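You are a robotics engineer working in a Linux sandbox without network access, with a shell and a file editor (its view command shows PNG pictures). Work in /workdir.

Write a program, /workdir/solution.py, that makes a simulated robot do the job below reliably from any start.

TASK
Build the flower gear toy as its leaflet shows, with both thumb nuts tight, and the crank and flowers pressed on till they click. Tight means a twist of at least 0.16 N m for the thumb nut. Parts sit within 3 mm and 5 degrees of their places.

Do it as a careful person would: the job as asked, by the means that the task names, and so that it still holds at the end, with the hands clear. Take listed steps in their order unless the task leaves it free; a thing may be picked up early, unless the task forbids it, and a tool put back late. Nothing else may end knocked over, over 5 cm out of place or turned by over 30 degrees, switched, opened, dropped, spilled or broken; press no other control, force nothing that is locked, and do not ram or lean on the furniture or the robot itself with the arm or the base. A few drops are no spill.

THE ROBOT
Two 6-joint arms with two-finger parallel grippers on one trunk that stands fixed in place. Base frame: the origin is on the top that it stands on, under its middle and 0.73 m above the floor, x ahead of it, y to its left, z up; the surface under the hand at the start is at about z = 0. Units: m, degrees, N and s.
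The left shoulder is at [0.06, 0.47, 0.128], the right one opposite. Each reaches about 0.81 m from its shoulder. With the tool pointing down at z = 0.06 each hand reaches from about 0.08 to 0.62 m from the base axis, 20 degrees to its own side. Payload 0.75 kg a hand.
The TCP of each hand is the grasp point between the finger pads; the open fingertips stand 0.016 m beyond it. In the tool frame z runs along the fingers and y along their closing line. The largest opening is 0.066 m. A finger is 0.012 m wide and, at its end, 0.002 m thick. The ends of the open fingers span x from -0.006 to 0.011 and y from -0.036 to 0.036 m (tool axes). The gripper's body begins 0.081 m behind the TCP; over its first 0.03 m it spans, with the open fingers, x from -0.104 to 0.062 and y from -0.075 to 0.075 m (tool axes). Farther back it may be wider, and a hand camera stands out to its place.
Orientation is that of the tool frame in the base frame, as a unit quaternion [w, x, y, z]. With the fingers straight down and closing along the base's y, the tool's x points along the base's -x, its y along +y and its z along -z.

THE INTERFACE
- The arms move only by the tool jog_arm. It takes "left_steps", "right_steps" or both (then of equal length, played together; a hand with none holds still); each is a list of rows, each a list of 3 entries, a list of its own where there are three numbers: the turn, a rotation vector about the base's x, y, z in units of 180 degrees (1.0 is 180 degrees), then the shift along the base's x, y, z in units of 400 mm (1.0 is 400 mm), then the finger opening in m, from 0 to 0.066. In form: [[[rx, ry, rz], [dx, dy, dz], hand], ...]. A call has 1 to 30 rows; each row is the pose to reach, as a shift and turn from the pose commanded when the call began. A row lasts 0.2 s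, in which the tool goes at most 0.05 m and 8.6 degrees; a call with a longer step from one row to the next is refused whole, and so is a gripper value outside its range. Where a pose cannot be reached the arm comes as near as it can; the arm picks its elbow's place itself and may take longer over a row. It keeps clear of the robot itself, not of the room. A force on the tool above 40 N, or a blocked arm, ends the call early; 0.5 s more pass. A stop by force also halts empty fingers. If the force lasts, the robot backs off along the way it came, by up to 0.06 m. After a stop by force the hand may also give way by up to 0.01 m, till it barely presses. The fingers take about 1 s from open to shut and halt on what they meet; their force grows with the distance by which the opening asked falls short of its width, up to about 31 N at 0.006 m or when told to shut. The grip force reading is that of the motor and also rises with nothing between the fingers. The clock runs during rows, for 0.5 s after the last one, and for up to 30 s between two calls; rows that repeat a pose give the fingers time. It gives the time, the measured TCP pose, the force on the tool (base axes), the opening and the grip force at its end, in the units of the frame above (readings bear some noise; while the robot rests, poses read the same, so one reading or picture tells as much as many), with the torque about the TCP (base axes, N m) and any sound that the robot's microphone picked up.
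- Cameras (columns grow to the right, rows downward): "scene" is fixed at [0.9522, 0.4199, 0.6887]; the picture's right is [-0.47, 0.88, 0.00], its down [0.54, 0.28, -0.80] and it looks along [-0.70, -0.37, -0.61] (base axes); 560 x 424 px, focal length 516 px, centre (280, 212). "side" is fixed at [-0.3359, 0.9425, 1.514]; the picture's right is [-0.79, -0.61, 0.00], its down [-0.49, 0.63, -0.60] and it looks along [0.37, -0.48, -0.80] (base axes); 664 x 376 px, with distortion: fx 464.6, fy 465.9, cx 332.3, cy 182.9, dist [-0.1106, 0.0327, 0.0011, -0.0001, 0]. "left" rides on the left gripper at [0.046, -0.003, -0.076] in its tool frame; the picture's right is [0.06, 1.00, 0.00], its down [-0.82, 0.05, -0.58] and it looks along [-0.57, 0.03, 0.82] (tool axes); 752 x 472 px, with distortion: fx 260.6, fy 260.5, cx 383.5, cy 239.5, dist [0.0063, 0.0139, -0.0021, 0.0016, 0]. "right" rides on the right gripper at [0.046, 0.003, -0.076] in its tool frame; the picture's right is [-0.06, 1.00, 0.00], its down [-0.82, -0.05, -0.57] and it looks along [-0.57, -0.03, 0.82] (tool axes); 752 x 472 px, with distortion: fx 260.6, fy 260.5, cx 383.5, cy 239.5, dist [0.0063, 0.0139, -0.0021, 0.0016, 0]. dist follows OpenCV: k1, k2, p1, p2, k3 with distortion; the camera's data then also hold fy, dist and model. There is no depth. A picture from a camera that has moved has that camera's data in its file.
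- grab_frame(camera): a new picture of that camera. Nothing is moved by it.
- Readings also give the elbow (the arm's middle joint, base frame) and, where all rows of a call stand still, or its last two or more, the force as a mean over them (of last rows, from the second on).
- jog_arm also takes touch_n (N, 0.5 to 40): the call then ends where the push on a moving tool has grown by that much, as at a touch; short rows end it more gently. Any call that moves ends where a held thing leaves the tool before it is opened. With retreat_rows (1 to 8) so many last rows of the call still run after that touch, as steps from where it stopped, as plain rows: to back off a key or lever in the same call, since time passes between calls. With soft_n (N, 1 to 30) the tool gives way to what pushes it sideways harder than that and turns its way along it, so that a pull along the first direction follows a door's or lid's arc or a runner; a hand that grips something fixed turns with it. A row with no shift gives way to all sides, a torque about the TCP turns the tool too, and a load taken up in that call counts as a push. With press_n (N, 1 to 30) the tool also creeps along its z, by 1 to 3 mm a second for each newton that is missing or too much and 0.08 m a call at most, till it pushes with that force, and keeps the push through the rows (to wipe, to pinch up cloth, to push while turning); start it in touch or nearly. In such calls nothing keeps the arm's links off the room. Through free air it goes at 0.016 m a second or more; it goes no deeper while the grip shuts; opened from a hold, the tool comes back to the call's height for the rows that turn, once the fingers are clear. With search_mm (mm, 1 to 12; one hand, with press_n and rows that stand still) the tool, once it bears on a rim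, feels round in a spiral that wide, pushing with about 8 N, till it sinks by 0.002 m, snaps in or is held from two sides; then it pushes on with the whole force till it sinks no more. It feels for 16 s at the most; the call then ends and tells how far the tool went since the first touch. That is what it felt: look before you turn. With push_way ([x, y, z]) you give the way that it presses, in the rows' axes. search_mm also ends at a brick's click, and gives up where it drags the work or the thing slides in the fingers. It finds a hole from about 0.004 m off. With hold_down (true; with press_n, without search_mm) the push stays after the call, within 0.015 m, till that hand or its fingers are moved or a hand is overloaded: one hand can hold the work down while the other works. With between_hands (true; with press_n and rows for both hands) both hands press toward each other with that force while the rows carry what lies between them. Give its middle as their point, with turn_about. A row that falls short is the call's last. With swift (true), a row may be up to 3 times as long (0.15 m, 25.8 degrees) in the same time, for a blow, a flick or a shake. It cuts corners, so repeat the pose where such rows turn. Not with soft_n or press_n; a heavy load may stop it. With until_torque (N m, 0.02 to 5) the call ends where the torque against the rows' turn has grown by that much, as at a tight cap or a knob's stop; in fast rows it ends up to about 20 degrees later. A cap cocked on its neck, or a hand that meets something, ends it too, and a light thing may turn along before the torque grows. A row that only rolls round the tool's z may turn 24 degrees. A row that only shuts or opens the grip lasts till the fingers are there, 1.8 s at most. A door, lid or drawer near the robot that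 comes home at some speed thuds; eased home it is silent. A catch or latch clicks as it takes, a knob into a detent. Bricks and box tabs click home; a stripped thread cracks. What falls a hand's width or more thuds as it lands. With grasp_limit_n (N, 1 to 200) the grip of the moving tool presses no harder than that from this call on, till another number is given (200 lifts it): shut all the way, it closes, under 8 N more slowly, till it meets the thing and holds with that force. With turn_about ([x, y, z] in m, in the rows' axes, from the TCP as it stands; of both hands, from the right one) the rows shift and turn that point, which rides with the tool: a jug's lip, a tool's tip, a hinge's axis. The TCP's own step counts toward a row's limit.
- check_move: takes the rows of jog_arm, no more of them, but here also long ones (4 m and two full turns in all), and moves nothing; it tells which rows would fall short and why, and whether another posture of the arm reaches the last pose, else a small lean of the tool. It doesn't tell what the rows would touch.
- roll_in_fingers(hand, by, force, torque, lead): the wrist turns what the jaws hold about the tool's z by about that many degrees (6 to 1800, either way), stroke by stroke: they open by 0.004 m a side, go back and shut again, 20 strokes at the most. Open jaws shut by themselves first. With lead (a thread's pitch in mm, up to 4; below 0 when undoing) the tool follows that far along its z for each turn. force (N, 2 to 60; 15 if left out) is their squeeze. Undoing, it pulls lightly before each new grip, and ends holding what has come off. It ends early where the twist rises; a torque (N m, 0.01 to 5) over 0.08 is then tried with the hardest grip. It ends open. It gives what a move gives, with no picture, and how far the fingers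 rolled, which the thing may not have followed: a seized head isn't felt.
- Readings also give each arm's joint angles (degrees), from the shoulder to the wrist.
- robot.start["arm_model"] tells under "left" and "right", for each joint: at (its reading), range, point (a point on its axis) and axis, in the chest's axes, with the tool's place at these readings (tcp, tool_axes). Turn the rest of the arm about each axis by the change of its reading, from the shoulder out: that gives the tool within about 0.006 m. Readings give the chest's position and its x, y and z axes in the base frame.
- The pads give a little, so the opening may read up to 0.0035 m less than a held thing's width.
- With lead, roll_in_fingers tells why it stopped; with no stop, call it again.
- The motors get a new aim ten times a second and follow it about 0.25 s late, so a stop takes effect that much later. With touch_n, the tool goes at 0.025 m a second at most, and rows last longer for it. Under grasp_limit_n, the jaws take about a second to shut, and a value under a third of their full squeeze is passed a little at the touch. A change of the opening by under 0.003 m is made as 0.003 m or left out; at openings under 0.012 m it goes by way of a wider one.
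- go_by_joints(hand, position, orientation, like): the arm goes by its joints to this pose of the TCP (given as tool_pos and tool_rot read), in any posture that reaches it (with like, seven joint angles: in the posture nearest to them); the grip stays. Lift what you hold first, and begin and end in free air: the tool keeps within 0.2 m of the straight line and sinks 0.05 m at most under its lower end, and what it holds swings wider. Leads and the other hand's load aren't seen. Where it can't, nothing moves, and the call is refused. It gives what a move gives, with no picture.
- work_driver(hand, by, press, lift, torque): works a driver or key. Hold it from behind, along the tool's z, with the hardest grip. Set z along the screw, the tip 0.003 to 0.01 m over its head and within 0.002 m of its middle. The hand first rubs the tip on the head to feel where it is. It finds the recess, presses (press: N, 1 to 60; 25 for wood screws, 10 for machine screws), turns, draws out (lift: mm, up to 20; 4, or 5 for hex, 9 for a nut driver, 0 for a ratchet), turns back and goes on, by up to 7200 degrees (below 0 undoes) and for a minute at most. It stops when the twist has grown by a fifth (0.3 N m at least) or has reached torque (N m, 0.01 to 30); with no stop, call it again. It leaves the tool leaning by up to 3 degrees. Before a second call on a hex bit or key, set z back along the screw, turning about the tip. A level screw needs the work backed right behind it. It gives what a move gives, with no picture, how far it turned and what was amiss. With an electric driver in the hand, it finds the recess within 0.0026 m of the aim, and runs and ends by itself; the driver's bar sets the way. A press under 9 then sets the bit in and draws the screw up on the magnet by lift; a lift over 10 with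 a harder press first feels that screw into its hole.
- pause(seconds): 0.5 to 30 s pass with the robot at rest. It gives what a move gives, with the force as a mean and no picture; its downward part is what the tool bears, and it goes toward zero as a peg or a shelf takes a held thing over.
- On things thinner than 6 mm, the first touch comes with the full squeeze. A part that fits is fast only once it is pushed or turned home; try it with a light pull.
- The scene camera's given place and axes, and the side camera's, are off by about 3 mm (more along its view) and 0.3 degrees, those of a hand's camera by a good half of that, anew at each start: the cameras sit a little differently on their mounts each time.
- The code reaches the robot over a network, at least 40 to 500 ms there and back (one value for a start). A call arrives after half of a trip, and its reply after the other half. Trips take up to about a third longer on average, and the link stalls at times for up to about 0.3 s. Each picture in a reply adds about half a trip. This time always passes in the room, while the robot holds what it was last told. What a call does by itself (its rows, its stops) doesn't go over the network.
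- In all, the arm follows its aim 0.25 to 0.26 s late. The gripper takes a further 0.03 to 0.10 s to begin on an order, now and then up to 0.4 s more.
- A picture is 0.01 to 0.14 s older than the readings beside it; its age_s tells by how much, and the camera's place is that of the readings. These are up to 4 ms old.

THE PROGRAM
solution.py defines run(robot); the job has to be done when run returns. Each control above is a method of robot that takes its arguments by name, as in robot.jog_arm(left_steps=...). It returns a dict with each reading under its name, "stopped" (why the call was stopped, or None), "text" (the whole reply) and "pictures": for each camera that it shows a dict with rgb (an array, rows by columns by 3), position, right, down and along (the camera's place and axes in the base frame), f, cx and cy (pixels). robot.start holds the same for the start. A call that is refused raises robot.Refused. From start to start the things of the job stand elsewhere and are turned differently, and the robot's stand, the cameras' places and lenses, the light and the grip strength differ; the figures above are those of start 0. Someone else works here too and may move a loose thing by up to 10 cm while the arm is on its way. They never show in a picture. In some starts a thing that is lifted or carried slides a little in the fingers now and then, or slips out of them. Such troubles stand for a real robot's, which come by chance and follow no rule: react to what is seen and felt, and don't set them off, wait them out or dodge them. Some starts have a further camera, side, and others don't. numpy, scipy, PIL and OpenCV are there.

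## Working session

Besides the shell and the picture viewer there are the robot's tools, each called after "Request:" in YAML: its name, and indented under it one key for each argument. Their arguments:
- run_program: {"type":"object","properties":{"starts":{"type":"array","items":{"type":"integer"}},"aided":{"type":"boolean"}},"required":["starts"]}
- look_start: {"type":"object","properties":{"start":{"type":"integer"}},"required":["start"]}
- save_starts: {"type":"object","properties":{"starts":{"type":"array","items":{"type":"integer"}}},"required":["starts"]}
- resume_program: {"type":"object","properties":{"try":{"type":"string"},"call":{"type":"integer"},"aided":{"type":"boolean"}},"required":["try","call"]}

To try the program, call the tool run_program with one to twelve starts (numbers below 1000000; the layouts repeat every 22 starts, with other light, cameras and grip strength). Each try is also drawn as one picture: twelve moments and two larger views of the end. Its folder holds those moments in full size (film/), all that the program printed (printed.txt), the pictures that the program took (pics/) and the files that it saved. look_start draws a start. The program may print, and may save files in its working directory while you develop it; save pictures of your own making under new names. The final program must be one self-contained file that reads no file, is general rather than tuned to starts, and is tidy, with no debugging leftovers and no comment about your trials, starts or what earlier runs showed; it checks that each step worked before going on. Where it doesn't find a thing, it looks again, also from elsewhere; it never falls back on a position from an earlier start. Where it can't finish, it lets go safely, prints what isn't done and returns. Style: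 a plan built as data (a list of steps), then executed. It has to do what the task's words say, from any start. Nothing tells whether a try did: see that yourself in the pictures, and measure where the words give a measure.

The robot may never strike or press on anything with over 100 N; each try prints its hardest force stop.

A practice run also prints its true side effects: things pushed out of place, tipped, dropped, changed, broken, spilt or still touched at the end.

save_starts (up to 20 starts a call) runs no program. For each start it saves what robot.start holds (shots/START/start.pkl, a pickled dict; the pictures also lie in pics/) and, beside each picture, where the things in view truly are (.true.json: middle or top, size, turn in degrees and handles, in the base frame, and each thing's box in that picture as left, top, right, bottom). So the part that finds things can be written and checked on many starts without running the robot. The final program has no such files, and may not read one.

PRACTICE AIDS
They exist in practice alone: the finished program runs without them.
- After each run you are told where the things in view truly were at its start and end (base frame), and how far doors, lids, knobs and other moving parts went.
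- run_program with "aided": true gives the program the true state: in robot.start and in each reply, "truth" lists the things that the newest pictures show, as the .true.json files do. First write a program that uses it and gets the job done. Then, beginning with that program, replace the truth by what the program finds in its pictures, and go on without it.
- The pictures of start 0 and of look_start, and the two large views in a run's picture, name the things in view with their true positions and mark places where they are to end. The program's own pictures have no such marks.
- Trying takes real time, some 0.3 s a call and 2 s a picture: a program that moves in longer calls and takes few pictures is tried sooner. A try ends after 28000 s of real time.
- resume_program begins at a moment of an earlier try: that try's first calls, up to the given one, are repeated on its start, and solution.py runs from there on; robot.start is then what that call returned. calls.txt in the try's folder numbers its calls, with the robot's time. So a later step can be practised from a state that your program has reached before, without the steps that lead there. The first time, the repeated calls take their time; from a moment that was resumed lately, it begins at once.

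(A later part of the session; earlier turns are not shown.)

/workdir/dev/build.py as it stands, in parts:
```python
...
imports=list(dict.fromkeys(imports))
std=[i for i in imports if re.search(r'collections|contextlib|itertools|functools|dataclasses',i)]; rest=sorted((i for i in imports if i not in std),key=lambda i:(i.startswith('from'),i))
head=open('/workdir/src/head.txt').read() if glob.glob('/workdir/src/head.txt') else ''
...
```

```bash
cd /workdir; grep -h TROUBLE runs/03[3-9]_*/log.txt runs/04[0-2]_*/log.txt | cut -c1-170 | sed 's/call [0-9]*//' | awk '{$1="";print}' | sort | uniq -c | sort -rn | head -50; echo; grep -l "left the tool" runs/0*/log.txt
```

```text
     14  fit_cap ('crank', 'green') the crank cannot be grasped
     12  fit_sign () the sign went beside its place
      7  survey_table () there is no free way to a place
      7  fit_sign () the sign cannot be grasped
      7  fit_nut ('right',) the right nut cannot be grasped
      7  fit_gear ('red',) a place is out of reach
      6  fit_strip () the strip was not found
      6  fit_nut ('left',) the left nut was not found
      6  fit_nut ('left',) the left nut cannot be grasped
      6  fit_gear ('pink',) the pink gear does not go into its place
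      6  fit_gear ('blue',) the blue gear is not to be seen in its place
      5  fit_nut ('right',) the right nut was not found
      4  fit_nut ('left',) the left nut is not where it was
      4  fit_cap ('blue flower', 'blue') the right arm was stopped: it fell short
      3  withdraw there is no free way to a place Traceback (most recent last):
      3  withdraw a place is out of reach Traceback (most recent last):
      3  fit_sign () the sign is not right in its place
      3  fit_gear ('yellow',) the yellow gear is not where it was
      3  fit_gear ('pink',) the pink gear is not where it was
      3  fit_gear ('blue',) the blue gear is not where it was
      3  fit_cap ('crank', 'green') the base is not where it was
      2  fit_strip () the right arm was stopped: stopped in row 7 (right hand): the held thing left the tool; the commanded pose is now the measured one
      2  fit_nut ('right',) the right nut did not stay on its stud
      2  fit_nut ('left',) the left nut did not stay on its stud
      2  fit_gear ('red',) the red gear is not where it was
      2  fit_cap ('pink flower', 'pink') the pink flower is not where it was
      1  fit_nut ('left',) the left arm was stopped: stopped in row 7 (left hand): the held thing left the tool; the commanded pose is now the measured one
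      1  fit_nut ('left',) the left arm was stopped: stopped in row 5 (left hand): the held thing left the tool; the commanded pose is now the measured one
      1  fit_gear ('red',) the red gear does not go into its place
      1  fit_gear ('red',) the left arm was stopped: stopped in row 5 (left hand): the held thing left the tool; the commanded pose is now the measured one
      1  fit_gear ('pink',) there is no free way to a place
      1  fit_gear ('pink',) the fingers did not close on the pink gear
      1  fit_gear ('green',) the green gear is not where it was
      1  fit_gear ('blue',) the blue gear is not right in its place
      1  fit_cap ('yellow flower', 'yellow') the yellow flower is not where it was
      1  fit_cap ('yellow flower', 'yellow') the base is not where it was
      1  fit_cap ('red flower', 'red') the right arm was stopped: it fell short
      1  fit_cap ('red flower', 'red') the red flower is not where it was
      1  fit_cap ('red flower', 'red') the red flower does not go into its place
      1  fit_cap ('pink flower', 'pink') the pink flower does not go into its place
      1  fit_cap ('pink flower', 'pink') the fingers did not close on the pink flower
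      1  fit_cap ('crank', 'green') the crank is not where it was
      1  fit_cap ('crank', 'green') the crank is not right in its place
      1  fit_axle ('pink',) the pink axle is not right in its place

runs/014_start2/log.txt
runs/031_start47/log.txt
runs/034_start57/log.txt
runs/034_start58/log.txt
runs/034_start63/log.txt
runs/034_start92/log.txt
runs/040_start111/log.txt
runs/043_start137/log.txt
runs/043_start138/log.txt
```

```bash
cd /workdir; for s in 136 137; do echo == $s; grep -E "STEP|TROUBLE|DROP|fallen| leg|before|grasp|lies|inspected|seated|tip " runs/043_start$s/log.txt | cut -c1-220 | head -70; done
```

```text
== 136
STEP 0 survey_table [] call 0 t 0.0 real 0 cpu 0
STEP 1 fit_axle ['green'] call 105 t 254.5 real 226 cpu 31
  plan 4.1 1 legs, checks 2
 leg left hold 6.0 from [222.78 349.51   6.  ] tilt0 yaw-42 to [291.34  67.26  10.  ] tilt0 yaw-14 (19.0, 14.0)
  before 0.56 [-1.35  0.41  0.1  -1.02  1.93  0.23]
  grasp [ 0.74 -0.11  0.67  0.05  0.33 -0.17] width 4.4 6.0
DROP green axle [223.17 350.02  28.37]
TROUBLE fit_axle ('green',) call 117 dropped on purpose 
  fallen [221.79 350.21  17.  ] [(np.float64(0.57), array([223., 350.,  22.]), 1), (np.float64(0.28), array([223., 350.,  32.]), 4), (np.float64(0.27), array([223., 350.,  32.]), 4)]
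  plan 4.1 1 legs, checks 2
 leg left hold 6.0 from [222.46 350.51   4.7 ] tilt1 yaw-18 to [291.56  67.36  10.  ] tilt0 yaw-14 (19.0, 14.0)
  before 0.38 [-0.84 -2.09  0.01 -3.89  0.62 -0.01]
  grasp [ 0.56  0.77 -1.1  -0.02  0.36  0.1 ] width 4.8 6.0
  tip -3.6 0.45 26
  tip 0.0 0.45 26
  seated 0.56 [-0.78 -0.84 -0.24 -2.44  0.14  0.03]
STEP 2 fit_axle ['red'] call 163 t 363.9 real 328 cpu 35
  plan 4.1 1 legs, checks 2
 leg left hold 6.0 from [224.55 309.62   6.  ] tilt0 yaw-42 to [291.48  16.19  10.  ] tilt0 yaw-14 (19.0, 14.0)
  before 0.58 [-1.2   0.9   0.2  -1.27  1.61 -0.04]
  grasp [ 0.96  0.35 -0.04  0.02  0.19 -0.18] width 4.4 6.0
DROP red axle [204.3  336.39  39.22]
TROUBLE fit_axle ('red',) call 173 dropped on purpose 
  fallen [203.98 336.12  17.  ] [(np.float64(0.31), array([223., 319.,  20.]), 93), (np.float64(0.22), array([219., 324.,  20.]), 105), (np.float64(0.19), array([229., 318.,  19.]), 88)]
  fallen [283.98 336.12  17.  ] [(np.float64(0.19), array([238., 308.,  18.]), 91), (np.float64(0.18), array([238., 314.,  21.]), 75), (np.float64(0.11), array([238., 302.,  19.]), 88)]
  fallen [243.98 405.4   17.  ] [(np.float64(0.13), array([223., 350.,  24.]), 6), (np.float64(0.1), array([218., 397.,   0.]), 90), (np.float64(0.1), array([218., 399.,   4.]), 76)]
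  fallen [123.98 336.12  17.  ] [(np.float64(0.05), array([113., 377.,   3.]), 89), (np.float64(0.01), array([ 81., 360.,   2.]), 92), (np.float64(0.0), array([106., 374.,   3.]), 90)]
  fallen [163.98 266.84  17.  ] [(np.float64(0.09), array([195., 240.,   2.]), 105), (np.float64(0.08), array([195., 223.,   2.]), 98), (np.float64(0.07), array([192., 256.,   4.]), 79)]
  fallen [243.98 266.84  17.  ] [(np.float64(0.26), array([230., 313.,  22.]), 90), (np.float64(0.22), array([248., 234.,  18.]), 90), (np.float64(0.22), array([238., 255.,  18.]), 92)]
TROUBLE fit_axle ('red',) call 236 the red axle was not found 
  fallen [203.98 336.12  17.  ] [(np.float64(0.3), array([223., 319.,  20.]), 93), (np.float64(0.16), array([231., 312.,  19.]), 91), (np.float64(0.16), array([219., 336.,  19.]), 98)]
  fallen [283.98 336.12  17.  ] [(np.float64(0.24), array([237., 311.,  16.]), 103), (np.float64(0.16), array([239., 307.,  21.]), 97), (np.float64(0.14), array([225., 351.,  22.]), 27)]
  fallen [243.98 405.4   17.  ] [(np.float64(0.13), array([223., 351.,  24.]), 6), (np.float64(0.1), array([255., 397.,   0.]), 88), (np.float64(0.1), array([246., 396.,   0.]), 95)]
  fallen [123.98 336.12  17.  ] [(np.float64(0.02), array([ 80., 364.,   2.]), 91), (np.float64(0.0), array([104., 372.,   3.]), 90), (np.float64(0.0), array([112., 378.,   3.]), 90)]
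  fallen [163.98 266.84  17.  ] [(np.float64(0.09), array([194., 238.,   4.]), 92), (np.float64(0.07), array([193., 260.,   4.]), 86), (np.float64(0.06), array([196., 222.,   2.]), 89)]
  fallen [243.98 266.84  17.  ] [(np.float64(0.29), array([230., 313.,  22.]), 90), (np.float64(0.24), array([246., 230.,  19.]), 88), (np.float64(0.23), array([224., 314.,  21.]), 85)]
TROUBLE fit_axle ('red',) call 298 the red axle was not found 
  fallen [203.98 336.12  17.  ] [(np.float64(0.34), array([223., 319.,  20.]), 94), (np.float64(0.2), array([219., 324.,  20.]), 103), (np.float64(0.18), array([232., 296.,  20.]), 88)]
  fallen [283.98 336.12  17.  ] [(np.float64(0.2), array([238., 308.,  18.]), 91), (np.float64(0.14), array([238., 300.,  20.]), 84), (np.float64(0.14), array([224., 351.,  20.]), 26)]
  fallen [243.98 405.4   17.  ] [(np.float64(0.11), array([223., 351.,  24.]), 8), (np.float64(0.09), array([255., 396.,   2.]), 91), (np.float64(0.09), array([217., 398.,   0.]), 93)]
  fallen [123.98 336.12  17.  ] [(np.float64(0.05), array([110., 376.,   2.]), 94), (np.float64(0.04), array([ 81., 358.,   3.]), 89), (np.float64(0.02), array([ 79., 361.,   2.]), 90)]
  fallen [163.98 266.84  17.  ] [(np.float64(0.1), array([199., 239.,  -2.]), 103), (np.float64(0.08), array([195., 221.,   3.]), 88), (np.float64(0.08), array([193., 246.,   5.]), 102)]
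  fallen [243.98 266.84  17.  ] [(np.float64(0.22), array([248., 235.,  18.]), 91), (np.float64(0.22), array([230., 313.,  21.]), 93), (np.float64(0.21), array([240., 259.,  18.]), 91)]
  plan 11.4 1 legs, checks 134
 leg left hold 6.0 from [208.84 328.58  21.23] tilt8 yaw-32 to [293.06 290.85  22.29] tilt8 yaw-2 (19.0, 14.0)
  before 0.45 [ 0.74 -0.54 -0.09 -0.46 -0.58 -2.58]
  grasp [ 0.31 -0.5   0.4  -0.17  0.33 -0.07] width 4.8 6.0
  lies 0.42 [ 0.81 -0.12 -0.09 -0.05 -0.85 -1.16]
  plan 30.8 1 legs, checks 123
 leg left hold 6.0 from [326.65 287.98  18.84] tilt41 yaw176 to [291.65  15.96  10.  ] tilt45 yaw-14 (12.0, 14.0)
  before 0.40 [ 0.28  0.16 -0.34  0.05  0.86 -0.63]
  grasp [ 0.24 -0.25 -1.49  0.14  0.22 -0.12] width 4.4 6.0
  tip -0.6 0.76 22
  tip 0.8 0.47 22
  tip 0.6 0.56 22
  tip 0.0 0.65 23
  tip 0.4 0.73 23
  tip 0.0 0.76 23
  tip 1.0 0.56 23
  tip 0.4 0.88 23
TROUBLE fit_axle ('red',) call 426 the red axle went beside its place 
  tip -0.8 0.56 23
  seated 0.23 [ 0.09  0.6  -0.31 -0.24 -0.32  0.05]
  inspected 0.18 [ 0.09  0.58  4.81 -1.31  0.32 12.44]
TROUBLE fit_axle ('red',) call 448 the red axle is not to be seen in its place 
  fallen [291.6   16.16  17.  ] [(np.float64(0.31), array([289.,  17.,  26.]), 95), (np.float64(0.2), array([296.,  26.,  26.]), 95), (np.float64(0.19), array([302.,  18.,  26.]), 98)]
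  fallen [371.6   16.16  17.  ] [(np.float64(0.41), array([381.,  50.,   5.]), 90), (np.float64(0.4), array([381.,  -6.,   5.]), 90), (np.float64(0.39), array([381.,  15.,   5.]), 90)]
  fallen [331.6   85.44  17.  ] [(np.float64(0.32), array([375.,  52.,   4.]), 90), (np.float64(0.22), array([375.,  63.,   3.]), 87), (np.float64(0.2), array([377.,  65.,  18.]), 7)]
  fallen [251.6   85.44  17.  ] [(np.float64(0.32), array([292., 106.,  43.]), 5), (np.float64(0.19), array([289., 118.,  41.]), 8), (np.float64(0.17), array([297., 108.,  27.]), 86)]
  fallen [211.6   16.16  17.  ] [(np.float64(0.13), array([236., -14.,  24.]), 89), (np.float64(0.13), array([236., -24.,  24.]), 91), (np.float64(0.09), array([216.,  32.,   3.]), 91)]
== 137
STEP 0 survey_table [] call 0 t 0.0 real 0 cpu 0
STEP 1 fit_axle ['green'] call 66 t 127.9 real 118 cpu 19
  plan 4.1 1 legs, checks 2
 leg left hold 6.0 from [210.2  359.36   6.  ] tilt0 yaw-42 to [308.02  72.79  10.  ] tilt0 yaw-18 (19.0, 14.0)
  before 0.46 [-0.07  1.59  0.06  1.7  -0.68 -0.15]
  grasp [ 1.01 -0.38  0.52 -0.02  0.26  0.11] width 4.5 6.0
DROP green axle [208.14 361.41  27.21]
TROUBLE fit_axle ('green',) call 78 dropped on purpose 
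  fallen [207.61 361.46  17.  ] [(np.float64(0.5), array([210., 360.,  22.]), 2), (np.float64(0.33), array([210., 360.,  30.]), 3), (np.float64(0.31), array([210., 360.,  30.]), 3)]
  plan 4.1 1 legs, checks 2
 leg left hold 6.0 from [210.17 360.44   4.73] tilt1 yaw-69 to [308.09  72.66  10.  ] tilt0 yaw-18 (19.0, 14.0)
  before 0.48 [-0.03  1.01  0.02  0.59 -0.51 -0.02]
  grasp [ 0.93 -0.03  0.31  0.04 -0.19 -0.24] width 4.5 6.0
  tip -1.8 0.57 26
  tip 0.2 0.62 26
  seated 0.50 [-0.21  0.68 -0.69  0.6  -0.4   0.08]
STEP 2 fit_axle ['red'] call 125 t 248.0 real 230 cpu 24
  plan 4.1 1 legs, checks 2
 leg left hold 6.0 from [211.54 319.32   6.  ] tilt0 yaw-42 to [305.03  20.45  10.  ] tilt0 yaw-18 (19.0, 14.0)
  before 0.37 [-0.89  0.89 -0.01 -0.11  0.23 -0.07]
  grasp [ 0.4   0.13  0.7  -0.11  0.19 -0.1 ] width 4.5 6.0
DROP red axle [193.2  347.9   40.32]
TROUBLE fit_axle ('red',) call 135 dropped on purpose 
  fallen [192.35 349.29  17.  ] [(np.float64(0.32), array([211., 329.,  20.]), 87), (np.float64(0.25), array([208., 346.,  19.]), 99), (np.float64(0.25), array([213., 321.,  15.]), 11)]
  fallen [272.35 349.29  17.  ] [(np.float64(0.18), array([225., 321.,  21.]), 75), (np.float64(0.15), array([213., 319.,  27.]), 13), (np.float64(0.14), array([210., 360.,  22.]), 4)]
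  fallen [232.35 418.57  17.  ] [(np.float64(0.37), array([211., 360.,  23.]), 10), (np.float64(0.08), array([212., 407.,  -1.]), 98), (np.float64(0.08), array([242., 409.,   2.]), 94)]
  fallen [152.35 280.01  17.  ] [(np.float64(0.1), array([180., 316.,  -1.]), 87), (np.float64(0.1), array([182., 257.,   0.]), 94), (np.float64(0.1), array([182., 300.,   4.]), 95)]
  fallen [232.35 280.01  17.  ] [(np.float64(0.3), array([212., 320.,  33.]), 4), (np.float64(0.28), array([209., 328.,  20.]), 95), (np.float64(0.24), array([211., 327.,  20.]), 92)]
  plan 4.2 1 legs, checks 2
 leg left hold 6.0 from [210.25 362.7    6.28] tilt10 yaw-69 to [305.15  20.78  10.  ] tilt0 yaw-18 (19.0, 14.0)
  before 0.23 [-1.62  0.84  0.02 -0.   -0.15 -0.11]
  grasp [ 0.95 -0.63  0.16  0.22  0.23  0.23] width 0.0 6.0
TROUBLE fit_axle ('red',) call 194 the fingers did not close on the red axle 
  fallen [210.28 362.7   17.  ] [(np.float64(0.34), array([213., 331.,  19.]), 98), (np.float64(0.24), array([210., 345.,  19.]), 85), (np.float64(0.2), array([212., 321.,  21.]), 20)]
  fallen [290.28 362.7   17.  ] [(np.float64(0.06), array([338., 395.,  16.]), 91), (np.float64(0.05), array([332., 399.,  20.]), 94), (np.float64(0.05), array([336., 390.,  22.]), 92)]
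  fallen [250.28 431.98  17.  ] [(np.float64(0.18), array([224., 404.,   7.]), 88), (np.float64(0.1), array([224., 408.,   0.]), 78), (np.float64(0.09), array([214., 404.,   2.]), 89)]
  fallen [170.28 293.42  17.  ] [(np.float64(0.33), array([210., 328.,  20.]), 91), (np.float64(0.22), array([211., 320.,  22.]), 4), (np.float64(0.2), array([208., 334.,  19.]), 98)]
  fallen [250.28 293.42  17.  ] [(np.float64(0.35), array([211., 329.,  18.]), 86), (np.float64(0.24), array([207., 322.,  21.]), 96), (np.float64(0.24), array([212., 320.,  22.]), 1)]
  plan 14.4 1 legs, checks 202
 leg left hold 6.0 from [200.05 342.34  17.03] tilt4 yaw-50 to [294.17 311.07  19.94] tilt14 yaw-22 (19.0, 14.0)
  before 0.28 [ 1.88  0.84 -0.18 -0.44 -0.44 -4.19]
  grasp [ 0.15  0.66  0.62  0.11  0.19 -0.12] width 4.5 6.0
  lies 0.41 [ 0.75 -0.05  0.11  0.32  0.79 -0.49]
  plan 14.3 1 legs, checks 145
 leg left hold 6.0 from [292.19 309.18  17.96] tilt3 yaw-21 to [294.21 311.23  19.96] tilt14 yaw-22 (19.0, 14.0)
  before 0.47 [ 0.33  0.79 -0.04  0.26  0.58 -0.88]
  grasp [ 0.39 -0.07  1.24 -0.15  0.3   0.17] width 4.7 6.0
  lies 0.38 [ 0.95  1.95 -0.08  0.24  0.5  -0.61]
  plan 42.7 1 legs, checks 107
 leg left hold 6.0 from [323.42 297.77  20.3 ] tilt41 yaw-22 to [304.86  20.91  10.  ] tilt50 yaw-168 (19.0, 14.0)
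  before 0.42 [-0.72  0.98 -0.63  0.43  0.91 -1.16]
  grasp [-1.42 -0.16  0.27 -0.16 -0.15 -0.34] width 4.7 6.0
  tip 1.4 0.41 26
  seated 0.62 [-0.09 -0.23 -0.34 -0.5  -0.12 -0.2 ]
STEP 3 fit_axle ['yellow'] call 289 t 662.0 real 591 cpu 52
  plan 4.2 1 legs, checks 2
 leg left hold 6.0 from [212.48 280.     6.  ] tilt0 yaw-57 to [301.56 -27.4   10.  ] tilt0 yaw-18 (19.0, 14.0)
  before 0.53 [ 0.23  1.84  0.11  1.05 -1.45 -0.18]
  grasp [ 1.04  0.31  0.52  0.03 -0.04  0.24] width 4.7 6.0
DROP yellow axle [177.81 241.87  56.04]
TROUBLE fit_axle ('yellow',) call 299 dropped on purpose 
  fallen [177.89 240.88  17.  ] [(np.float64(0.3), array([153., 278.,   2.]), 93), (np.float64(0.14), array([165., 265.,   1.]), 95), (np.float64(0.13), array([164., 270.,   2.]), 91)]
  fallen [257.89 240.88  17.  ] [(np.float64(0.26), array([213., 279.,  33.]), 4), (np.float64(0.15), array([224., 286.,  23.]), 62), (np.float64(0.13), array([213., 280.,  19.]), 5)]
  fallen [217.89 310.16  17.  ] [(np.float64(0.16), array([172., 266.,   3.]), 91), (np.float64(0.1), array([210., 359.,  23.]), 15), (np.float64(0.1), array([213., 280.,  23.]), 6)]
  fallen [137.89 310.16  17.  ] [(np.float64(0.29), array([155., 279.,   2.]), 95), (np.float64(0.12), array([182., 344.,   3.]), 85), (np.float64(0.1), array([182., 337.,   4.]), 87)]
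  fallen [ 97.89 240.88  17.  ] [(np.float64(0.19), array([145., 288.,   3.]), 84), (np.float64(0.17), array([144., 286.,  21.]), 7), (np.float64(0.17), array([143., 277.,   6.]), 105)]
  fallen [137.89 171.59  17.  ] [(np.float64(0.18), array([184., 202.,   6.]), 104), (np.float64(0.14), array([185., 176.,   6.]), 90), (np.float64(0.11), array([186., 180.,   2.]), 88)]
  fallen [217.89 171.59  17.  ] [(np.float64(0.17), array([239., 158.,   4.]), 94), (np.float64(0.16), array([221., 157.,   3.]), 99), (np.float64(0.16), array([214., 157.,   1.]), 101)]
TROUBLE fit_axle ('yellow',) call 367 the yellow axle was not found 
  fallen [177.89 240.88  17.  ] [(np.float64(0.3), array([154., 278.,   2.]), 91), (np.float64(0.15), array([168., 263.,   3.]), 80), (np.float64(0.14), array([168., 262.,   3.]), 83)]
```

```bash
cd /workdir; sed -i "s/collections|contextlib|itertools|functools|dataclasses/collections|contextlib|copy|itertools|functools|dataclasses/; s/^std=\[i for i in imports if \(.*\)\]; rest/std=sorted(i for i in imports if \1); rest/" dev/build.py; python3 dev/build.py final; head -22 solution.py; grep -n "log(\|dbg\|traceback" solution.py; for f in 014_start2 031_start47 034_start57 034_start58 034_start63 034_start92 040_start111; do grep -h "left the tool" runs/$f/log.txt | head -2 | cut -c1-120; done
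```

```text
2242 lines
"""Builds the flower gear toy in the order of its leaflet. The steps are listed in PLAN, at the end of the file.

The hand cameras do all the measuring: the edges of the base and the boards tell where a hand truly is, and the parts
are found by their colours and fitted by their edges. Lengths are in mm and angles in radians; a pose is a 4 x 4 matrix.
"""
from collections import namedtuple
from contextlib import suppress
from copy import copy

import cv2
import numpy as np
from scipy import ndimage
from scipy.spatial import ConvexHull
from scipy.spatial.transform import Rotation

DEG = np.pi / 180
X, Y, Z = np.eye(3)


# ---------------------------------------------------------------- geometry

def unit(v):
1140:            inside, outside = np.split(np.where(shown, np.log(sampled(view.rgb, at).min(2) + 10.0), np.nan), 2, 1)
   >> 253 jog_arm stopped in row 7 (right hand): the held thing left the tool; the commanded pose is now the measured on
<run_path>.Trouble: the right arm was stopped: stopped in row 7 (right hand): the held thing left the tool; the commande
   >> 146 jog_arm stopped in row 6 (left hand): the held thing left the tool; the commanded pose is now the measured one
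TROUBLE fit_gear ('red',) call 147 the left arm was stopped: stopped in row 6 (left hand): the held thing left the tool;
   >> 351 jog_arm stopped in row 7 (left hand): the held thing left the tool; the commanded pose is now the measured one
TROUBLE fit_nut ('left',) call 352 the left arm was stopped: stopped in row 7 (left hand): the held thing left the tool;
   >> 457 jog_arm stopped in row 5 (left hand): the held thing left the tool; the commanded pose is now the measured one
TROUBLE fit_nut ('left',) call 458 the left arm was stopped: stopped in row 5 (left hand): the held thing left the tool;
   >> 141 jog_arm stopped in row 5 (left hand): the held thing left the tool; the commanded pose is now the measured one
TROUBLE fit_gear ('red',) call 142 the left arm was stopped: stopped in row 5 (left hand): the held thing left the tool;
   >> 231 jog_arm stopped in row 7 (right hand): the held thing left the tool; the commanded pose is now the measured on
TROUBLE fit_strip () call 232 the right arm was stopped: stopped in row 7 (right hand): the held thing left the tool; th
   >> 269 jog_arm stopped in row 7 (right hand): the held thing left the tool; the commanded pose is now the measured on
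TROUBLE fit_strip () call 270 the right arm was stopped: stopped in row 7 (right hand): the held thing left the tool; th
```

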